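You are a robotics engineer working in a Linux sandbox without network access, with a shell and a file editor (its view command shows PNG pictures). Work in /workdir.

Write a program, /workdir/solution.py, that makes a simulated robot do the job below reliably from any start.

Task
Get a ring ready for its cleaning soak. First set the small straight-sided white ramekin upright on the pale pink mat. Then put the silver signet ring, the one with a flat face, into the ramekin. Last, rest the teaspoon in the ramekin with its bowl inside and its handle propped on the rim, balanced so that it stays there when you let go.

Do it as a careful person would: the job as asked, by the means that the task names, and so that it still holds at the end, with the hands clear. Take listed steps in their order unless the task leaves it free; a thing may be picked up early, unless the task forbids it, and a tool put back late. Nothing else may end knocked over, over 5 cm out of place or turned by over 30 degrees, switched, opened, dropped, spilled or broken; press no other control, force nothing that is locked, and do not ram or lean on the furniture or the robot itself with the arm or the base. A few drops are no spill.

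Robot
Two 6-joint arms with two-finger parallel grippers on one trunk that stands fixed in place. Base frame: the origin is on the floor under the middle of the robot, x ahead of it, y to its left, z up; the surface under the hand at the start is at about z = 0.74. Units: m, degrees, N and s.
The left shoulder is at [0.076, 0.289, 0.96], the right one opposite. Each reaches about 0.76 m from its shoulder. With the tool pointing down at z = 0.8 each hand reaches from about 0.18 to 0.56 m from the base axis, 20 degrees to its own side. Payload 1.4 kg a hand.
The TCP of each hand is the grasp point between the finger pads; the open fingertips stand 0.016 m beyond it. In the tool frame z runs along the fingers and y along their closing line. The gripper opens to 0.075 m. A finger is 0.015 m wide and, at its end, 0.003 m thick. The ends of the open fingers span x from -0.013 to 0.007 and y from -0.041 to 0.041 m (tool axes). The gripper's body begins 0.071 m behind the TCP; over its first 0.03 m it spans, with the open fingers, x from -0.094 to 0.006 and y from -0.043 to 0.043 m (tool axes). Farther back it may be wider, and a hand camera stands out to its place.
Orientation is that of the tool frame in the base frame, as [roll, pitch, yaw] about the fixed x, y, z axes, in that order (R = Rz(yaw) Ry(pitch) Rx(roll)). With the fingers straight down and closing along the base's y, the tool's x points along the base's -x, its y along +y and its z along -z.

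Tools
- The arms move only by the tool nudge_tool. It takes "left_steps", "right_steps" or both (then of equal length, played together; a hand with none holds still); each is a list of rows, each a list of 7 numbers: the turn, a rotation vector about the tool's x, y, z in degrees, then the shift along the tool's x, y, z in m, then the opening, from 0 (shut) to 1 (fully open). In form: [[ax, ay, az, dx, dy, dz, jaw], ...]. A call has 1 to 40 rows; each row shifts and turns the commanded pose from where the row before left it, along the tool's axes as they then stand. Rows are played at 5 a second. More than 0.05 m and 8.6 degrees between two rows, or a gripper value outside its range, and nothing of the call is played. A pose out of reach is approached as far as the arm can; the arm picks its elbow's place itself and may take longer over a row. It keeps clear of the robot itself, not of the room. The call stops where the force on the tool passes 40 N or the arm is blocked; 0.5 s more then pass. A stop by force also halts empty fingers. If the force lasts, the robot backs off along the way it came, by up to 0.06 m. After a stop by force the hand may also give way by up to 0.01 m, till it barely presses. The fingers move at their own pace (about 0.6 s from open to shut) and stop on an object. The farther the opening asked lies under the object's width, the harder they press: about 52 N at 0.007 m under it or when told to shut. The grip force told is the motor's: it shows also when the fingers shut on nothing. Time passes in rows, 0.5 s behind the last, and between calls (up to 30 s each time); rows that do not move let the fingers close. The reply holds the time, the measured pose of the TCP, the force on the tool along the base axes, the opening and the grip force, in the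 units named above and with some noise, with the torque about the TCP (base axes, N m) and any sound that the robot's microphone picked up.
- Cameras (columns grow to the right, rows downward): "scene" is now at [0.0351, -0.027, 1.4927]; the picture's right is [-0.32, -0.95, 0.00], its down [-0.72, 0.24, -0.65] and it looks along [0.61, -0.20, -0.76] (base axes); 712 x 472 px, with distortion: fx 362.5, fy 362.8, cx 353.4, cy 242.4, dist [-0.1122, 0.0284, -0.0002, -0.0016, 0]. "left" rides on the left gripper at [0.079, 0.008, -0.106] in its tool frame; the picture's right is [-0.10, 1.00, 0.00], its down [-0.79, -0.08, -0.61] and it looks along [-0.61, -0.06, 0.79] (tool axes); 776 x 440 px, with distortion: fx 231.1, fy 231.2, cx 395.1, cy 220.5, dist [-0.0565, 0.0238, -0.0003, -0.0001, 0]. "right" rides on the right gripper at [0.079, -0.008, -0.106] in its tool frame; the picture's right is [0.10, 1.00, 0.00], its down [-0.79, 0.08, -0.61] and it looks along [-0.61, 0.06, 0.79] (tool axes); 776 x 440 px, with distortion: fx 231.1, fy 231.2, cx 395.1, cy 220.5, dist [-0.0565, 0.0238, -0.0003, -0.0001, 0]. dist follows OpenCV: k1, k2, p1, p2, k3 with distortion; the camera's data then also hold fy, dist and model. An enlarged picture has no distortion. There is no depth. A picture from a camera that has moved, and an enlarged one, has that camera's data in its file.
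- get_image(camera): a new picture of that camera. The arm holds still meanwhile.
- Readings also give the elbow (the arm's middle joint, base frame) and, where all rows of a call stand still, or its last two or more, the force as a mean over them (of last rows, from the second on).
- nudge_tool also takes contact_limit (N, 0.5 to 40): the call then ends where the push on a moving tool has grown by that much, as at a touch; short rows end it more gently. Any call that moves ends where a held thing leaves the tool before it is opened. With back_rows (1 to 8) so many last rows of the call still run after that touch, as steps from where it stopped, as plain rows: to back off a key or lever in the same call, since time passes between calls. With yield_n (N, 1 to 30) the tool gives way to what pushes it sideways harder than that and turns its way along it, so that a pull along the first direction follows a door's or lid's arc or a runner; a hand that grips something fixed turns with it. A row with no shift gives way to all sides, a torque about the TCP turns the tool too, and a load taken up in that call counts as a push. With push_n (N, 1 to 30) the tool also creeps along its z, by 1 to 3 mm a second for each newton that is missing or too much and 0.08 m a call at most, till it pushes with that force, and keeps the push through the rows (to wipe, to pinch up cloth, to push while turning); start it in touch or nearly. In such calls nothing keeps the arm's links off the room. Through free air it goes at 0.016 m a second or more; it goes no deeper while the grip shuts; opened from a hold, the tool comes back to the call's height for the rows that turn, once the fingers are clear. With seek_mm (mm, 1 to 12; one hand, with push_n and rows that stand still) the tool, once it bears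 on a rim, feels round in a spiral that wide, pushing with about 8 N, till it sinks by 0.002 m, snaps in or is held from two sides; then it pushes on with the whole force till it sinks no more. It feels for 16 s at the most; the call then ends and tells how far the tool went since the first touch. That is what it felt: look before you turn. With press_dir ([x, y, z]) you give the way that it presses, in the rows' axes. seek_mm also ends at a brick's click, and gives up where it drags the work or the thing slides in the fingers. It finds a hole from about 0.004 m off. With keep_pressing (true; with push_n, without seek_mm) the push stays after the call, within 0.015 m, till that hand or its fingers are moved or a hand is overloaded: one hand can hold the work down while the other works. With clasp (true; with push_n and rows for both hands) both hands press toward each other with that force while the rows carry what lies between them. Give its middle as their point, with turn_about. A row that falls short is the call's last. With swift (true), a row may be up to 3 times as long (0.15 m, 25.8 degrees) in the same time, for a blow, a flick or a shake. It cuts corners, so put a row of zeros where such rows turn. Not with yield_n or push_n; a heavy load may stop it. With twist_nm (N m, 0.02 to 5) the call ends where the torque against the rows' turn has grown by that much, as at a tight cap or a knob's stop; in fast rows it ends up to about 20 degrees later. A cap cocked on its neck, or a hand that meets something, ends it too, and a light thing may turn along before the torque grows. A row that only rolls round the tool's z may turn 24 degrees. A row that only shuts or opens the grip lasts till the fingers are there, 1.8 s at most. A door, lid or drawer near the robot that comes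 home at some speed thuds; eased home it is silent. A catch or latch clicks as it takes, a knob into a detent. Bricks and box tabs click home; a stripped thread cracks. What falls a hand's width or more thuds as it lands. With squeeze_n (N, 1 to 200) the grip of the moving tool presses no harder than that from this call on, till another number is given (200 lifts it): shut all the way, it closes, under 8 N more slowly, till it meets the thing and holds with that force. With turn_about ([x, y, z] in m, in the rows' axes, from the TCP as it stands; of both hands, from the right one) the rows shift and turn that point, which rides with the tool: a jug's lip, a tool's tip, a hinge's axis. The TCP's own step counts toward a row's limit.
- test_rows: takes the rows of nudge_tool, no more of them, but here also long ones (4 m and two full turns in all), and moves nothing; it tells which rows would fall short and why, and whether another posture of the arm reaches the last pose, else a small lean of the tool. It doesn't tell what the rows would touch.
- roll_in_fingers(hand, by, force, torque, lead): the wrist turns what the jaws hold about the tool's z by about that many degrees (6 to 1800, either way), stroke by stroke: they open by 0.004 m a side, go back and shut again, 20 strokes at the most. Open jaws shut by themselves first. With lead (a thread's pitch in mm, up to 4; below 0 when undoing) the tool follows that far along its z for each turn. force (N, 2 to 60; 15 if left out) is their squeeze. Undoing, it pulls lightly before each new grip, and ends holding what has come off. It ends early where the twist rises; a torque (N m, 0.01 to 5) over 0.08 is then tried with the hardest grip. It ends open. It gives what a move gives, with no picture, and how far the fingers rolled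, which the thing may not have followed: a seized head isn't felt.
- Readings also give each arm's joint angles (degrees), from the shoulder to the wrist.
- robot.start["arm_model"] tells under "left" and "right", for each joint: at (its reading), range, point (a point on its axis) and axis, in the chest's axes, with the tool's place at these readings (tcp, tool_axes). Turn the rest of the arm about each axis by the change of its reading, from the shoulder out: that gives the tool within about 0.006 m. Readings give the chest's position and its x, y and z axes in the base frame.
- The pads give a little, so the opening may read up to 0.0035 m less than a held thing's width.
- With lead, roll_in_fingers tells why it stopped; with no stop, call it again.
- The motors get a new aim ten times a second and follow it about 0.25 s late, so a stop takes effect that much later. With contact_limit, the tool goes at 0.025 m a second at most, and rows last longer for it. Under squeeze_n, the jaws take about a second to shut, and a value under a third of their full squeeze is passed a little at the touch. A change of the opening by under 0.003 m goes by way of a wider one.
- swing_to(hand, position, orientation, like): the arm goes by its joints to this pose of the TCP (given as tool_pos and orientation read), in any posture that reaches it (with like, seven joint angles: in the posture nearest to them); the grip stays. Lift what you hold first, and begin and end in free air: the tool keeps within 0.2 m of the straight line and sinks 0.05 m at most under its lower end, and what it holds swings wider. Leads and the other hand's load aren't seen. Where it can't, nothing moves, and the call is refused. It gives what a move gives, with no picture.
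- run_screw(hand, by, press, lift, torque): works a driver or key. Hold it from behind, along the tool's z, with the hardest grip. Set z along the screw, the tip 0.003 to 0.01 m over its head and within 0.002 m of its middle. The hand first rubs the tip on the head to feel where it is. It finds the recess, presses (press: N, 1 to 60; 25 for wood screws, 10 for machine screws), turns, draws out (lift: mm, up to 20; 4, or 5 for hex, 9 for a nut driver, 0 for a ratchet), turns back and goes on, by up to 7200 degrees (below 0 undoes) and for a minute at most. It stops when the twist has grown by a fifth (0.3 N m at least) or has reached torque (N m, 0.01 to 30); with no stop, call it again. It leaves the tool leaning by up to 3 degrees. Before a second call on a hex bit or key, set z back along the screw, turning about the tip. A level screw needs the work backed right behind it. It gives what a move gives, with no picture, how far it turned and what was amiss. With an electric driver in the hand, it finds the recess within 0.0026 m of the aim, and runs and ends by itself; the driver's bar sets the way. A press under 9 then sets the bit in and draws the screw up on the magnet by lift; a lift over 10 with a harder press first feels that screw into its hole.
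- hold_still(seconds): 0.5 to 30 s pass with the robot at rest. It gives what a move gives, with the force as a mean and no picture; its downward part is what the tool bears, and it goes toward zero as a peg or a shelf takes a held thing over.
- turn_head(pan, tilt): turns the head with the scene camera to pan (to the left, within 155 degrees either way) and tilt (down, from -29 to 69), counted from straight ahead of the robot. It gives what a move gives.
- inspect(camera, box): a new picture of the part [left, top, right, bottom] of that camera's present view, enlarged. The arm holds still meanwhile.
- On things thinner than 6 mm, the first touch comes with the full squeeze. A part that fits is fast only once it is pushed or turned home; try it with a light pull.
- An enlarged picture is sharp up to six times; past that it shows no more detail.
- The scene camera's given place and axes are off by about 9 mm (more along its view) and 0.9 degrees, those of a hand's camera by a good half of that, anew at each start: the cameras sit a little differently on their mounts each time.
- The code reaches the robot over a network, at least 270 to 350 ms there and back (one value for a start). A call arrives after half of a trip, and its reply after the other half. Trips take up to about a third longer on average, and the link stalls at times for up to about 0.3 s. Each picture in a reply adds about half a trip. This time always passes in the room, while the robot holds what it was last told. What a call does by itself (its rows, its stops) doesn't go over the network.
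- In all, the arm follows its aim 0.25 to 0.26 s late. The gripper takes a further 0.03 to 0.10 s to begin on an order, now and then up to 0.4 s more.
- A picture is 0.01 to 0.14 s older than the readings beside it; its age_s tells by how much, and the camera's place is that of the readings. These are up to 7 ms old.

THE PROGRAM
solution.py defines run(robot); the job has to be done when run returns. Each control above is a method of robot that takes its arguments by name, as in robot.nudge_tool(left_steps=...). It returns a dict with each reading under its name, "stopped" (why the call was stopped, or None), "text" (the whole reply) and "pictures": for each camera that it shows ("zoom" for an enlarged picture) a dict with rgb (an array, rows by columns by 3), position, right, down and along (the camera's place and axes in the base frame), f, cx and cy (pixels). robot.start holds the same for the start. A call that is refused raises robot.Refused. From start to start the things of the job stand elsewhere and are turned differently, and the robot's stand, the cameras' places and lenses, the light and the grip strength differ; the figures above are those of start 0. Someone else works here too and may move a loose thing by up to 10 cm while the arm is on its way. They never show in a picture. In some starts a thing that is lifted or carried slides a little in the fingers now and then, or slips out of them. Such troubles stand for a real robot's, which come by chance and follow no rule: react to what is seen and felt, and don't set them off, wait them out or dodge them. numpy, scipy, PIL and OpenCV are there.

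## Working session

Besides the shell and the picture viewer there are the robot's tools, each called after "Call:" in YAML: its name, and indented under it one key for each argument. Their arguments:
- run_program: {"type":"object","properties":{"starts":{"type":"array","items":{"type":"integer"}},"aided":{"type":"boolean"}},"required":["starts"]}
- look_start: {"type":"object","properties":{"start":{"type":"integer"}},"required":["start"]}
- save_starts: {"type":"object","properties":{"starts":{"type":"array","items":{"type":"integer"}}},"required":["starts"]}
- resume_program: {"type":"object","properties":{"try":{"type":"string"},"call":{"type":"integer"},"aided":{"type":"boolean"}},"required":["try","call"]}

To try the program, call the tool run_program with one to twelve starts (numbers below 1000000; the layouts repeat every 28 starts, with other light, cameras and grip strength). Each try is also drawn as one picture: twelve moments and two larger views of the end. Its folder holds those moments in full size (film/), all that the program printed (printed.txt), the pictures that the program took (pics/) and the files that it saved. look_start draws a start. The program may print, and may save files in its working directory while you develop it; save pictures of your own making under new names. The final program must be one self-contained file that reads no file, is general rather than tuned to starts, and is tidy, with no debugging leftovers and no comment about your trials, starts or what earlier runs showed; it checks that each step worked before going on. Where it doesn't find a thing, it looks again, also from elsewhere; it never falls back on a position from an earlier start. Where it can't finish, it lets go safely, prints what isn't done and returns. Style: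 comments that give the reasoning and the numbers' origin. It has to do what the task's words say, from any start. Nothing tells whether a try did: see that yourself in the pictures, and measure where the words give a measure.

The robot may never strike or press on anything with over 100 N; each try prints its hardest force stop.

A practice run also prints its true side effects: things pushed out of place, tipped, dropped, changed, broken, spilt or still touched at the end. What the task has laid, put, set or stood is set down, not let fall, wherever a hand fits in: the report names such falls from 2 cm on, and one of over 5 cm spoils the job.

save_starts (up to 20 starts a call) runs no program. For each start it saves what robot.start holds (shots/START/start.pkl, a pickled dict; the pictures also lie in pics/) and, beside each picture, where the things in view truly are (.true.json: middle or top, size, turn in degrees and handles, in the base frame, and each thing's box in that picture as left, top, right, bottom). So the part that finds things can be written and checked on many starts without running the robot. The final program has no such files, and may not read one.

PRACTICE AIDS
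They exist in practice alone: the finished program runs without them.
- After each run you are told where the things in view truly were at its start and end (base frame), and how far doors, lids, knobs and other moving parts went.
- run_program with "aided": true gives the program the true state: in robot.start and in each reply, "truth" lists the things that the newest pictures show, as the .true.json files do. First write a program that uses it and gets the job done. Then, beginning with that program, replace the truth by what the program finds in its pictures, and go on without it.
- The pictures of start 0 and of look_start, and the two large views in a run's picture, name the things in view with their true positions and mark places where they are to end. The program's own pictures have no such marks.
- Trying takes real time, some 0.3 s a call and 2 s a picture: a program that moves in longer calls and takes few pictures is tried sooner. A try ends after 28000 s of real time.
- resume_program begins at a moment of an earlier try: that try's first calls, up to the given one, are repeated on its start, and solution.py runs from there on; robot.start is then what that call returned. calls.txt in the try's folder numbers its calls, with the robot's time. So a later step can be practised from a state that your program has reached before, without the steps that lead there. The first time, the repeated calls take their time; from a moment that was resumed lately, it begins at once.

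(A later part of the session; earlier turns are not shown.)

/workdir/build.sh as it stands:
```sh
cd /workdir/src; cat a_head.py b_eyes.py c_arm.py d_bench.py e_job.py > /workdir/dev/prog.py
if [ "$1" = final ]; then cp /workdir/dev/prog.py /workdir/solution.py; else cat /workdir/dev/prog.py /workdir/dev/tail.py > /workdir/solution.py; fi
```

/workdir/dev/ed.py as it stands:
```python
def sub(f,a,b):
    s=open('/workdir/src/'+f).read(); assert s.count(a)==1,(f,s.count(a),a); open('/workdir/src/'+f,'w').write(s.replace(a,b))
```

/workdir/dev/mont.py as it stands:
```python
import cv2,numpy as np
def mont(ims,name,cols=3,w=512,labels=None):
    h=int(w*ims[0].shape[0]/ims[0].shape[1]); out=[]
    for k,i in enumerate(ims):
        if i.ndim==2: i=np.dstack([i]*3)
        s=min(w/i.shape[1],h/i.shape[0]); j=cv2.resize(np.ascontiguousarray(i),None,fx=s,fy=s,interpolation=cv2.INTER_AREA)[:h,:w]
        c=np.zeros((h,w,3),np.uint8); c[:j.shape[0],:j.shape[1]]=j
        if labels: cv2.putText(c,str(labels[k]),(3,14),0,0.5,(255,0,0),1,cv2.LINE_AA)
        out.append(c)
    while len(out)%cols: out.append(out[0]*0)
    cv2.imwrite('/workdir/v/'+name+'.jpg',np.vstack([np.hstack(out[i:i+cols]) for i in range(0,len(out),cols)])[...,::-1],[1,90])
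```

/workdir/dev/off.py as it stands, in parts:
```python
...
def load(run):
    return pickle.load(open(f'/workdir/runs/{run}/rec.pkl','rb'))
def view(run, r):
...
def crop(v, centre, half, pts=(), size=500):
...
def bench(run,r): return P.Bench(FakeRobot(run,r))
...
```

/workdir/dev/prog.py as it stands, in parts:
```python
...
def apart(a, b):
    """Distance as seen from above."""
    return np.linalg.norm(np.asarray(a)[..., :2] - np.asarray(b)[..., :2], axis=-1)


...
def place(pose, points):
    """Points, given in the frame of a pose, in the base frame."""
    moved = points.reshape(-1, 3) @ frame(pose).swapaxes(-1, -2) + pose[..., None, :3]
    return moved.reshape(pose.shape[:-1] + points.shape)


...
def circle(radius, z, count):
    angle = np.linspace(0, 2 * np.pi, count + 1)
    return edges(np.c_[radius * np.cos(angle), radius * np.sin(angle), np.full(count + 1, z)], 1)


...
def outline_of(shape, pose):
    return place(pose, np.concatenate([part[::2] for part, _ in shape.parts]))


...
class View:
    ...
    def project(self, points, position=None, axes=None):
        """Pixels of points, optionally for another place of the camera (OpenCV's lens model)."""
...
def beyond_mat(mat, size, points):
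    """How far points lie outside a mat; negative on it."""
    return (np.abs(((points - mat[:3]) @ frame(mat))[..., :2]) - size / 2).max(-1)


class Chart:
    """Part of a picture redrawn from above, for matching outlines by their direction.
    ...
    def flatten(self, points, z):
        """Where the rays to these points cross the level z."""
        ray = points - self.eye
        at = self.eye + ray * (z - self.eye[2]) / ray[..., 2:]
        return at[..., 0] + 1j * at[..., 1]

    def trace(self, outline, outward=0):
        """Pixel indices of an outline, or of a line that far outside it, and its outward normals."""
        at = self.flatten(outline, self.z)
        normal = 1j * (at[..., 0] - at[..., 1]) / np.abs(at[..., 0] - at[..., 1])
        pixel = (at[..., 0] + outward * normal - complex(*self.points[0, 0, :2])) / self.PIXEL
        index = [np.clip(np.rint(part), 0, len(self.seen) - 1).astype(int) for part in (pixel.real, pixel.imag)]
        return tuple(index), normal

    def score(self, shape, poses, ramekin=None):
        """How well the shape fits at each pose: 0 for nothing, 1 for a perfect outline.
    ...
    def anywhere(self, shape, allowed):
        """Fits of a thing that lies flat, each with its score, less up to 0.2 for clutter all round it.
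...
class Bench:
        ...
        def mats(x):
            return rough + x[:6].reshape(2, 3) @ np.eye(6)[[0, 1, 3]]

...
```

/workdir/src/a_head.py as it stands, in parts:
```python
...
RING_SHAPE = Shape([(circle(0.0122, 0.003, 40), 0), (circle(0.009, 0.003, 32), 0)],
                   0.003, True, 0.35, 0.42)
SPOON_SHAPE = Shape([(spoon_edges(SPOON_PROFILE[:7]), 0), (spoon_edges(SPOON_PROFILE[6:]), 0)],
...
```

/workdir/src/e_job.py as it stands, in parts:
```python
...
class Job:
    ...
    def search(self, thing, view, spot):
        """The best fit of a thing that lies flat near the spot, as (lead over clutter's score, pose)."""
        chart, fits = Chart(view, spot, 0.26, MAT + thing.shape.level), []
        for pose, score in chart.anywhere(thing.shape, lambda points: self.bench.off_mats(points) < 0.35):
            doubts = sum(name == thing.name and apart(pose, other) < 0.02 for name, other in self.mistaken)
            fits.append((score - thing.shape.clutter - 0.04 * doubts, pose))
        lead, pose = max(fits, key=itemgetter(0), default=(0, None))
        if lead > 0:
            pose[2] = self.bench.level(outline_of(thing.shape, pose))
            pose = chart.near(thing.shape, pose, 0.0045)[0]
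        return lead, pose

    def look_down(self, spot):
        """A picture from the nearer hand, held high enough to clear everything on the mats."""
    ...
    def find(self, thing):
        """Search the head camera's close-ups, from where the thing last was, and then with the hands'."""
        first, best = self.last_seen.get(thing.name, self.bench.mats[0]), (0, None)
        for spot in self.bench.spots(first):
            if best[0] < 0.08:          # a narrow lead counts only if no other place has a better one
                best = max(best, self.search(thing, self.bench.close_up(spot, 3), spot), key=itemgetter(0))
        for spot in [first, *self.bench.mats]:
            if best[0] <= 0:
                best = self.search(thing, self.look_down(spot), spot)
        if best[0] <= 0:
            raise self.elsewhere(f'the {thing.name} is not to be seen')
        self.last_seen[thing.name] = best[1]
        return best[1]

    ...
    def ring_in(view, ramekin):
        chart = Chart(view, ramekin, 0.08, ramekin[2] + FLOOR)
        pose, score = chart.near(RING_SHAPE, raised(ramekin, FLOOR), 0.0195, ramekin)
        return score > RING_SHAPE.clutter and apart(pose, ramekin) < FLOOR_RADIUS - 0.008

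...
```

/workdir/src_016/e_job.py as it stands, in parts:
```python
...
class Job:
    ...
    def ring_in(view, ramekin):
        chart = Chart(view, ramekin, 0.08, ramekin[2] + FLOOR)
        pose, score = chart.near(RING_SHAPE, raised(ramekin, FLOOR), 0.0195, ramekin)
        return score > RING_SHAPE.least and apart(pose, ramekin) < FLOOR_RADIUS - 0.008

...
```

View /workdir/v/a.jpg

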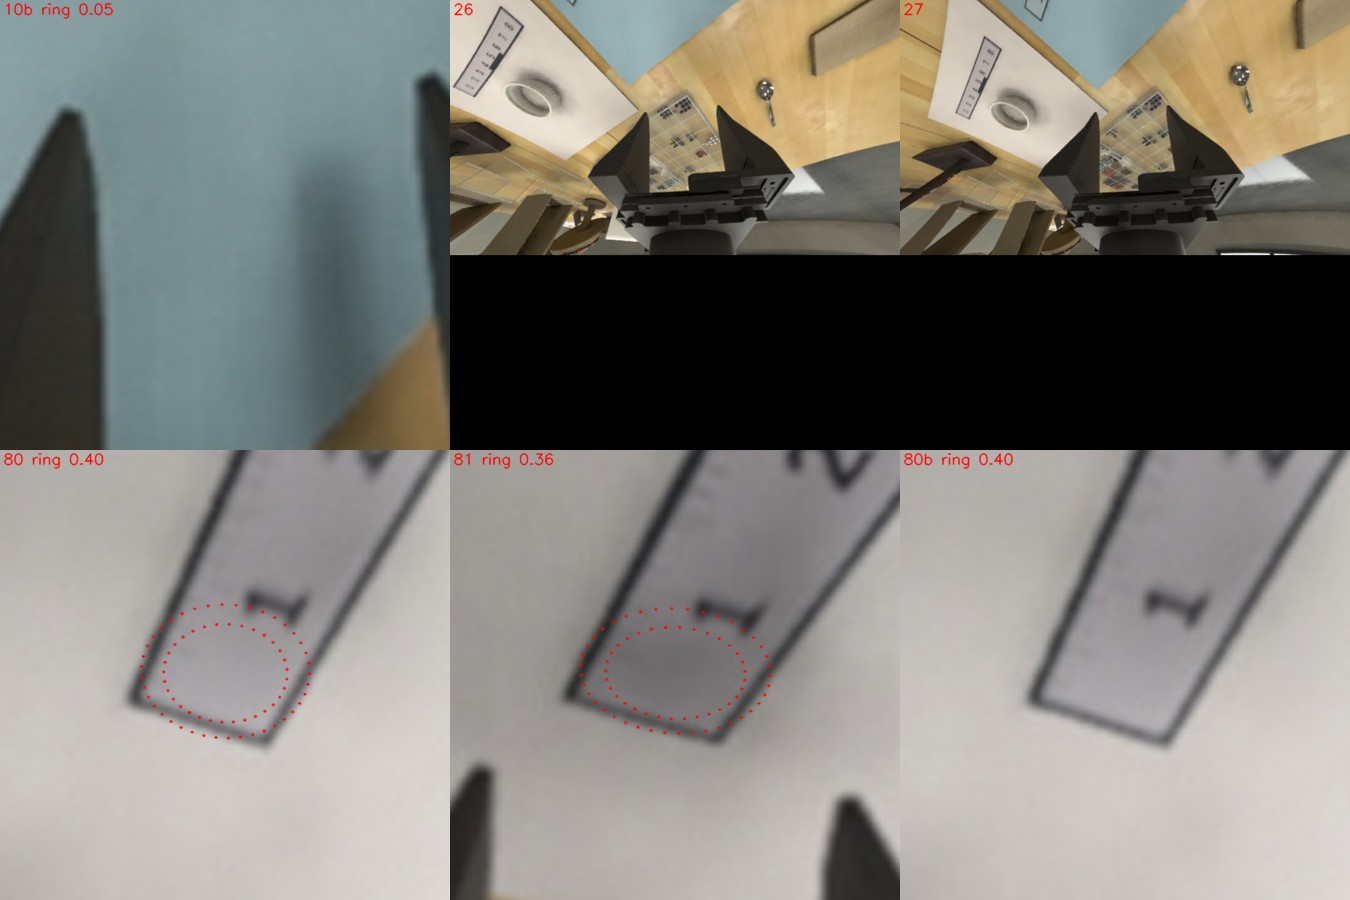

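```bash
cd /workdir; nproc; cat > dev/ringset.py <<'EOF'
# collects ring candidates from recorded pictures, with per-point agreement
import sys,glob,re; sys.path.insert(0,'/workdir/dev')
from off import *
from multiprocessing import Pool
def agree(ch,pose,ram=None):
    out=[]
    for outline,sign in [(P.circle(0.0122,0.003,48),0),(P.circle(0.009,0.003,48),0)]:
        o=P.place(pose,outline); idx,nrm=ch.trace(o); seen=ch.seen[idx]
        if ram is not None:
            rim=ram[2]+P.RIM; seen=seen&(np.abs(ch.flatten(o[...,0,:],rim)-complex(*ram[:2]))<P.RIM_INSIDE-0.002)
        out.append(np.where(seen,(ch.crossing[idx]/nrm**2).real,np.nan))
    return np.array(out)
def one(run):
    R=load(run); res=[]; b=None
    for r in R:
        nm=r['name'].split(); 
        if 'ring' not in r['truth'] or r.get('cam') is None: continue
        t=np.array(r['truth']['ring'][0]); v=view(run,r)
        fits=r.get('fits',[])
        if nm[0]=='scene' and nm[1]=='scene': continue
        if nm[0]=='scene':
            ram=[f[1] for f in fits if f[0]=='ramekin']
            zoom=v.focal[0]/362
            if zoom>3.5:
                for f in fits:
                    if f[0]=='ring' and ram:
                        ch=P.Chart(v,ram[0],0.08,ram[0][2]+P.FLOOR); res.append((run,r['n'],'in',int(t[2]>0.753),f[2],agree(ch,f[1],ram[0]),f[1]))
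                continue
            ray=v.axes@np.r_[(np.array([356,236])-v.middle)/v.focal,1]; c=v.position+ray*(0.744-v.position[2])/ray[2]
            if not (any(f[0]=='ring' for f in fits) or r['n']%3==0): continue
            ch=P.Chart(v,c,0.26,0.747)
            for pose,s in sorted(ch.anywhere(P.RING_SHAPE,lambda p:np.ones(len(p),bool)),key=lambda f:-f[1])[:3]:
                d=P.apart(pose,t)
                if t[2]>0.753 and d<0.06: continue
                res.append((run,r['n'],'head',int(d<0.03),s,agree(ch,pose),pose))
        else:
            for f in fits[:1]:
                if f[0]=='ring':
                    ch=P.Chart(v,f[1],0.15,f[1][2]+0.003); res.append((run,r['n'],'first' if r['cam'][3]>0.07 else 'second',int(P.apart(f[1],t)<0.03 and f[2]>0.2),f[2],agree(ch,f[1]),f[1]))
            if r['cam'][3]>0.07:
                ch=P.Chart(v,r['cam'][2],0.2,0.747)
                for pose,s in sorted(ch.anywhere(P.RING_SHAPE,lambda p:np.ones(len(p),bool)),key=lambda f:-f[1])[:3]:
                    if P.apart(pose,t)>0.04: res.append((run,r['n'],'first',0,ch.score(P.RING_SHAPE,pose),agree(ch,pose),pose))
    return res
if __name__=='__main__':
    runs=[x.split('/')[-1] for x in sorted(glob.glob('/workdir/runs/02[1345]_*')+glob.glob('/workdir/runs/018_*'))]
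    with Pool(4) as p: res=sum(p.map(one,runs),[])
    pickle.dump(res,open('/workdir/dev/ringset.pkl','wb')); print(len(res))
EOF
time python3 dev/ringset.py
```

```text
2
1751
real	1m1.441s
user	1m43.916s
sys	0m5.422s
```

```bash
cd /workdir; cat > dev/ringeval.py <<'EOF'
import pickle,numpy as np,warnings; warnings.simplefilter('ignore')
D=pickle.load(open('/workdir/dev/ringset.pkl','rb'))
def m(a): return np.maximum(np.nansum(a,-1)/np.maximum(np.isfinite(a).sum(-1),0.5*a.shape[-1]),0)
def base(a): return np.sqrt(m(a).prod())
def cls(a,k): return np.array([m(a.reshape(2,4,k,-1)[:,:,i].reshape(-1)) for i in range(k)])
def harm(a,n): 
    a=np.nan_to_num(a).mean(0); return abs((a*np.exp(1j*n*np.arange(48)*2*np.pi/48)).mean())
S={'logged':lambda d:d[4],'base':lambda d:base(d[5]),'min3':lambda d:cls(d[5],3).min(),'geo3':lambda d:cls(d[5],3).prod()**(1/3),
 'geo5':lambda d:(cls(d[5],3).prod()*base(d[5])**2)**.2,'min4':lambda d:cls(d[5],4).min(),
 'base-h4':lambda d:base(d[5])-harm(d[5],4),'base-h4-h2':lambda d:base(d[5])-harm(d[5],4)-harm(d[5],2),
 'sect8':lambda d:(np.maximum(m(d[5].reshape(2,8,6).swapaxes(0,1).reshape(8,12)),0.02)).prod()**(1/8)}
for kind in ('head','first','second','in'):
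    print(kind,sum(d[2]==kind and d[3] for d in D),sum(d[2]==kind and not d[3] for d in D))
    for k,f in S.items():
        g=np.array([f(d) for d in D if d[2]==kind and d[3]]); b=np.array([f(d) for d in D if d[2]==kind and not d[3]] or [0])
        print('  %-11s good'%k,np.sort(g)[:4].round(2),np.median(g).round(2),' bad',np.sort(b)[::-1][:4].round(2),np.percentile(b,90).round(2))
EOF
python3 dev/ringeval.py
```

```text
head 68 865
  logged      good [0.54 0.54 0.57 0.57] 0.68  bad [0.81 0.8  0.8  0.75] 0.36
  base        good [0.47 0.5  0.5  0.53] 0.67  bad [0.82 0.82 0.82 0.81] 0.38
  min3        good [0.43 0.43 0.43 0.44] 0.59  bad [0.79 0.78 0.77 0.74] 0.26
  geo3        good [0.48 0.5  0.5  0.53] 0.67  bad [0.82 0.82 0.82 0.81] 0.35
  geo5        good [0.48 0.5  0.5  0.53] 0.67  bad [0.82 0.82 0.82 0.81] 0.36
  min4        good [0.37 0.38 0.41 0.42] 0.57  bad [0.77 0.76 0.76 0.7 ] 0.24
  base-h4     good [0.42 0.44 0.44 0.47] 0.62  bad [0.77 0.77 0.77 0.77] 0.3
  base-h4-h2  good [0.31 0.32 0.36 0.36] 0.53  bad [0.76 0.76 0.75 0.74] 0.25
  sect8       good [0.25 0.27 0.37 0.44] 0.65  bad [0.82 0.82 0.82 0.8 ] 0.29
first 49 612
  logged      good [0.41 0.48 0.5  0.51] 0.63  bad [0.56 0.55 0.54 0.51] 0.41
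  base        good [0.45 0.45 0.47 0.48] 0.61  bad [0.54 0.53 0.52 0.51] 0.39
  min3        good [0.28 0.39 0.4  0.4 ] 0.54  bad [0.45 0.42 0.41 0.41] 0.28
  geo3        good [0.43 0.45 0.47 0.5 ] 0.62  bad [0.53 0.52 0.51 0.5 ] 0.37
  geo5        good [0.44 0.45 0.47 0.5 ] 0.62  bad [0.54 0.52 0.51 0.51] 0.38
  min4        good [0.26 0.37 0.38 0.39] 0.52  bad [0.42 0.41 0.41 0.4 ] 0.26
  base-h4     good [0.34 0.41 0.41 0.42] 0.54  bad [0.51 0.47 0.47 0.46] 0.31
  base-h4-h2  good [0.23 0.28 0.31 0.32] 0.47  bad [0.46 0.44 0.42 0.42] 0.25
  sect8       good [0.32 0.33 0.36 0.36] 0.58  bad [0.4  0.39 0.38 0.38] 0.27
second 44 6
  logged      good [0.49 0.5  0.51 0.51] 0.65  bad [0.4  0.36 0.12 0.11] 0.38
  base        good [0.4  0.46 0.46 0.46] 0.61  bad [0.39 0.35 0.12 0.11] 0.37
  min3        good [0.3  0.3  0.33 0.34] 0.57  bad [0.22 0.18 0.11 0.1 ] 0.2
  geo3        good [0.41 0.45 0.45 0.46] 0.62  bad [0.32 0.32 0.12 0.11] 0.32
  geo5        good [0.41 0.45 0.46 0.46] 0.62  bad [0.34 0.33 0.12 0.11] 0.34
  min4        good [0.28 0.32 0.33 0.35] 0.53  bad [0.12 0.11 0.1  0.1 ] 0.11
  base-h4     good [0.34 0.34 0.38 0.39] 0.56  bad [0.2  0.2  0.11 0.1 ] 0.2
  base-h4-h2  good [0.23 0.23 0.25 0.3 ] 0.5  bad [0.16 0.11 0.1  0.08] 0.14
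  sect8       good [0.27 0.36 0.37 0.38] 0.58  bad [0.38 0.23 0.07 0.07] 0.3
in 67 40
  logged      good [0.29 0.31 0.31 0.32] 0.59  bad [0.77 0.66 0.62 0.19] 0.19
  base        good [0.27 0.28 0.28 0.29] 0.56  bad [0.19 0.19 0.19 0.19] 0.18
  min3        good [0.09 0.11 0.12 0.16] 0.45  bad [0.18 0.17 0.17 0.17] 0.17
  geo3        good [0.23 0.24 0.26 0.28] 0.55  bad [0.19 0.19 0.19 0.19] 0.19
  geo5        good [0.25 0.25 0.27 0.28] 0.55  bad [0.19 0.19 0.19 0.19] 0.19
  min4        good [0.09 0.14 0.15 0.18] 0.45  bad [0.17 0.17 0.17 0.17] 0.17
  base-h4     good [0.19 0.19 0.21 0.23] 0.48  bad [0.18 0.18 0.17 0.17] 0.17
  base-h4-h2  good [0.04 0.1  0.11 0.13] 0.4  bad [0.08 0.08 0.08 0.08] 0.07
  sect8       good [0.12 0.13 0.13 0.13] 0.4  bad [0.08 0.08 0.08 0.08] 0.08
```

```bash
cd /workdir; cat > dev/ringbad.py <<'EOF'
import sys; sys.path.insert(0,'/workdir/dev')
from off import *
D=pickle.load(open('/workdir/dev/ringset.pkl','rb'))
ims=[];lab=[]
for kind,n in (('head',12),('first',12)):
    B=sorted([d for d in D if d[2]==kind and not d[3]],key=lambda d:-d[4]); seen=[]
    print(kind,[round(float(d[4]),2) for d in B[:40]])
    for d in B:
        if any(s[0]==d[0] and P.apart(s[6],d[6])<0.02 for s in seen): continue
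        if kind=='head' and d[4]>0.6 and sum(s[4]>0.6 for s in seen)>=2: continue
        seen.append(d)
        v=view(d[0],load(d[0])[d[1]]); pts=P.outline_of(P.RING_SHAPE,d[6])[:,0]
        half=np.abs(v.project(pts)-v.project(pts.mean(0))).max()*2.2
        ims.append(crop(v,pts.mean(0),half,[pts[::3]],240)); lab.append('%s/%d %.2f'%(d[0].replace('_start','s'),d[1],d[4]))
        if len(seen)==n: break
mont(ims,'a',6,240,lab)
EOF
python3 dev/ringbad.py
```

```text
head [0.81, 0.8, 0.8, 0.75, 0.75, 0.74, 0.62, 0.62, 0.62, 0.54, 0.53, 0.53, 0.45, 0.41, 0.41, 0.41, 0.4, 0.4, 0.39, 0.39, 0.39, 0.39, 0.39, 0.39, 0.39, 0.39, 0.38, 0.38, 0.38, 0.38, 0.38, 0.38, 0.38, 0.38, 0.38, 0.38, 0.38, 0.38, 0.38, 0.38]
first [0.56, 0.55, 0.54, 0.51, 0.51, 0.5, 0.5, 0.49, 0.49, 0.49, 0.48, 0.48, 0.48, 0.47, 0.47, 0.47, 0.46, 0.46, 0.46, 0.45, 0.45, 0.45, 0.45, 0.45, 0.45, 0.44, 0.44, 0.44, 0.44, 0.44, 0.44, 0.44, 0.44, 0.44, 0.44, 0.44, 0.43, 0.43, 0.43, 0.43]
```

View /workdir/v/a.jpg

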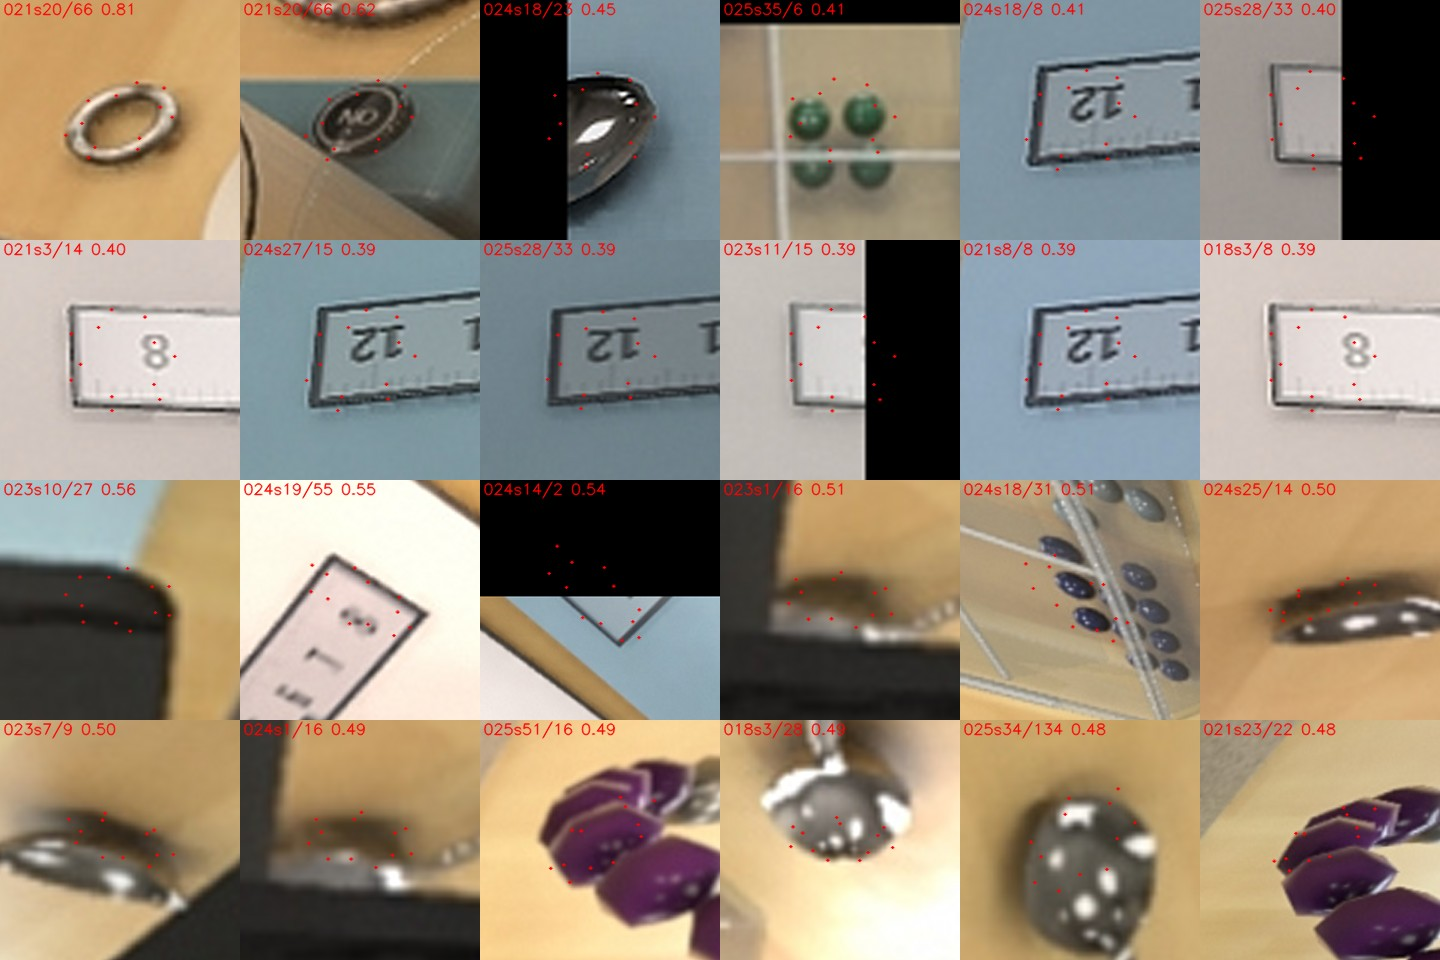

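```bash
cd /workdir; python3 - <<'EOF'
import sys; sys.path.insert(0,'/workdir/dev')
from off import *
D=pickle.load(open('/workdir/dev/ringset.pkl','rb'))
for d in sorted([d for d in D if d[2]=='head' and not d[3]],key=lambda d:-d[4])[:13:2]:
    m=load(d[0])[d[1]]['cam'][2]
    print(d[0],d[1],round(d[4],2),d[6][:2],[round(float(P.beyond_mat(a,s,d[6][:3])),3) for a,s in zip(m,P.MAT_SIZES)])
g=sorted([(round(float(d[4]),2),d[0],d[1]) for d in D if d[2]=='in' and d[3]]); 
for s,run,n in g[:22]:
    f=load(run)[n]['fits']; print(s,'spoon' if max(x[2] for x in f if x[0]=='spoon2')>0.42 else 'bare',end='; ')
# signet close-ups
ims=[];lab=[]
for kind in ('head','first','second'):
  for d in [d for d in D if d[2]==kind and d[3]][::7][:6]:
    v=view(d[0],load(d[0])[d[1]]); pts=P.outline_of(P.RING_SHAPE,d[6])[:,0]
    half=np.abs(v.project(pts)-v.project(pts.mean(0))).max()*1.8
    ims.append(crop(v,pts.mean(0),half,[pts[::3]],240)); lab.append('%s %.2f'%(kind,d[4]))
mont(ims,'a',6,240,lab)
EOF
```

```text
021_start20 66 0.81 [0.714 0.836] [0.502, 1.073]
021_start20 186 0.8 [0.714 0.836] [0.502, 1.073]
021_start20 45 0.75 [0.7142 0.8358] [0.502, 1.073]
021_start20 66 0.62 [0.5802 0.8397] [0.503, 1.05]
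021_start20 186 0.62 [0.5802 0.8397] [0.503, 1.05]
021_start20 105 0.53 [0.5805 0.8409] [0.504, 1.051]
024_start18 23 0.45 [0.4295 0.0482] [-0.054, 0.075]
0.29 spoon; 0.31 spoon; 0.31 spoon; 0.32 spoon; 0.33 spoon; 0.33 spoon; 0.34 spoon; 0.36 spoon; 0.37 spoon; 0.38 spoon; 0.38 spoon; 0.39 spoon; 0.39 spoon; 0.4 spoon; 0.4 spoon; 0.41 spoon; 0.41 spoon; 0.43 spoon; 0.43 spoon; 0.53 bare; 0.55 bare; 0.55 bare; 
```

View /workdir/v/a.jpg

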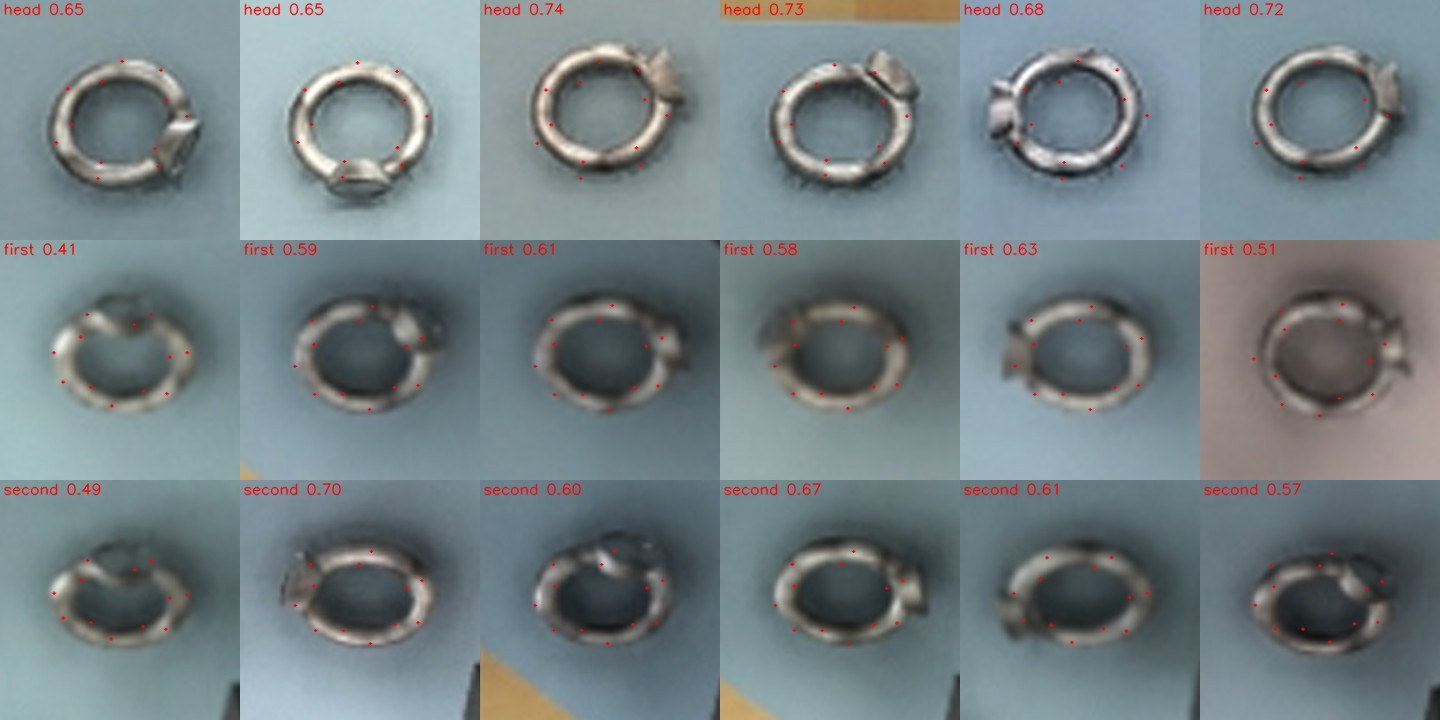

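```bash
cd /workdir/dev; python3 - <<'EOF'
from ed import sub
sub('a_head.py', "0.003, True, 0.35, 0.42)", "0.003, True, 0.40, 0.46)")
sub('e_job.py', "return score > RING_SHAPE.clutter and apart", "return score > RING_SHAPE.least and apart")
sub('e_job.py', """        for spot in [first, *self.bench.mats]:
            if best[0] <= 0:
                best = self.search(thing, self.look_down(spot), spot)
""", """        for spot in [first, *self.bench.mats]:
            if best[0] <= 0:            # in a hand's slanting view, look-alikes score up to 0.08 more
                lead, pose = self.search(thing, self.look_down(spot), spot)
                best = (lead - 0.08, pose)
""")
sub('e_job.py', """        \"\"\"The best fit of a thing that lies flat near the spot, as (lead over clutter's score, pose).\"\"\"
""", """        \"\"\"The best fit of a thing that lies flat near the spot, as (lead over clutter's score, pose).

        Only the work area counts, up to 0.35 round the mats. That leaves out the plain
        silver band, which lies by the ultrasonic cleaner, 0.5 from them.
        \"\"\"
""")
EOF
cd ..; bash build.sh
```

```text
(no output)
```

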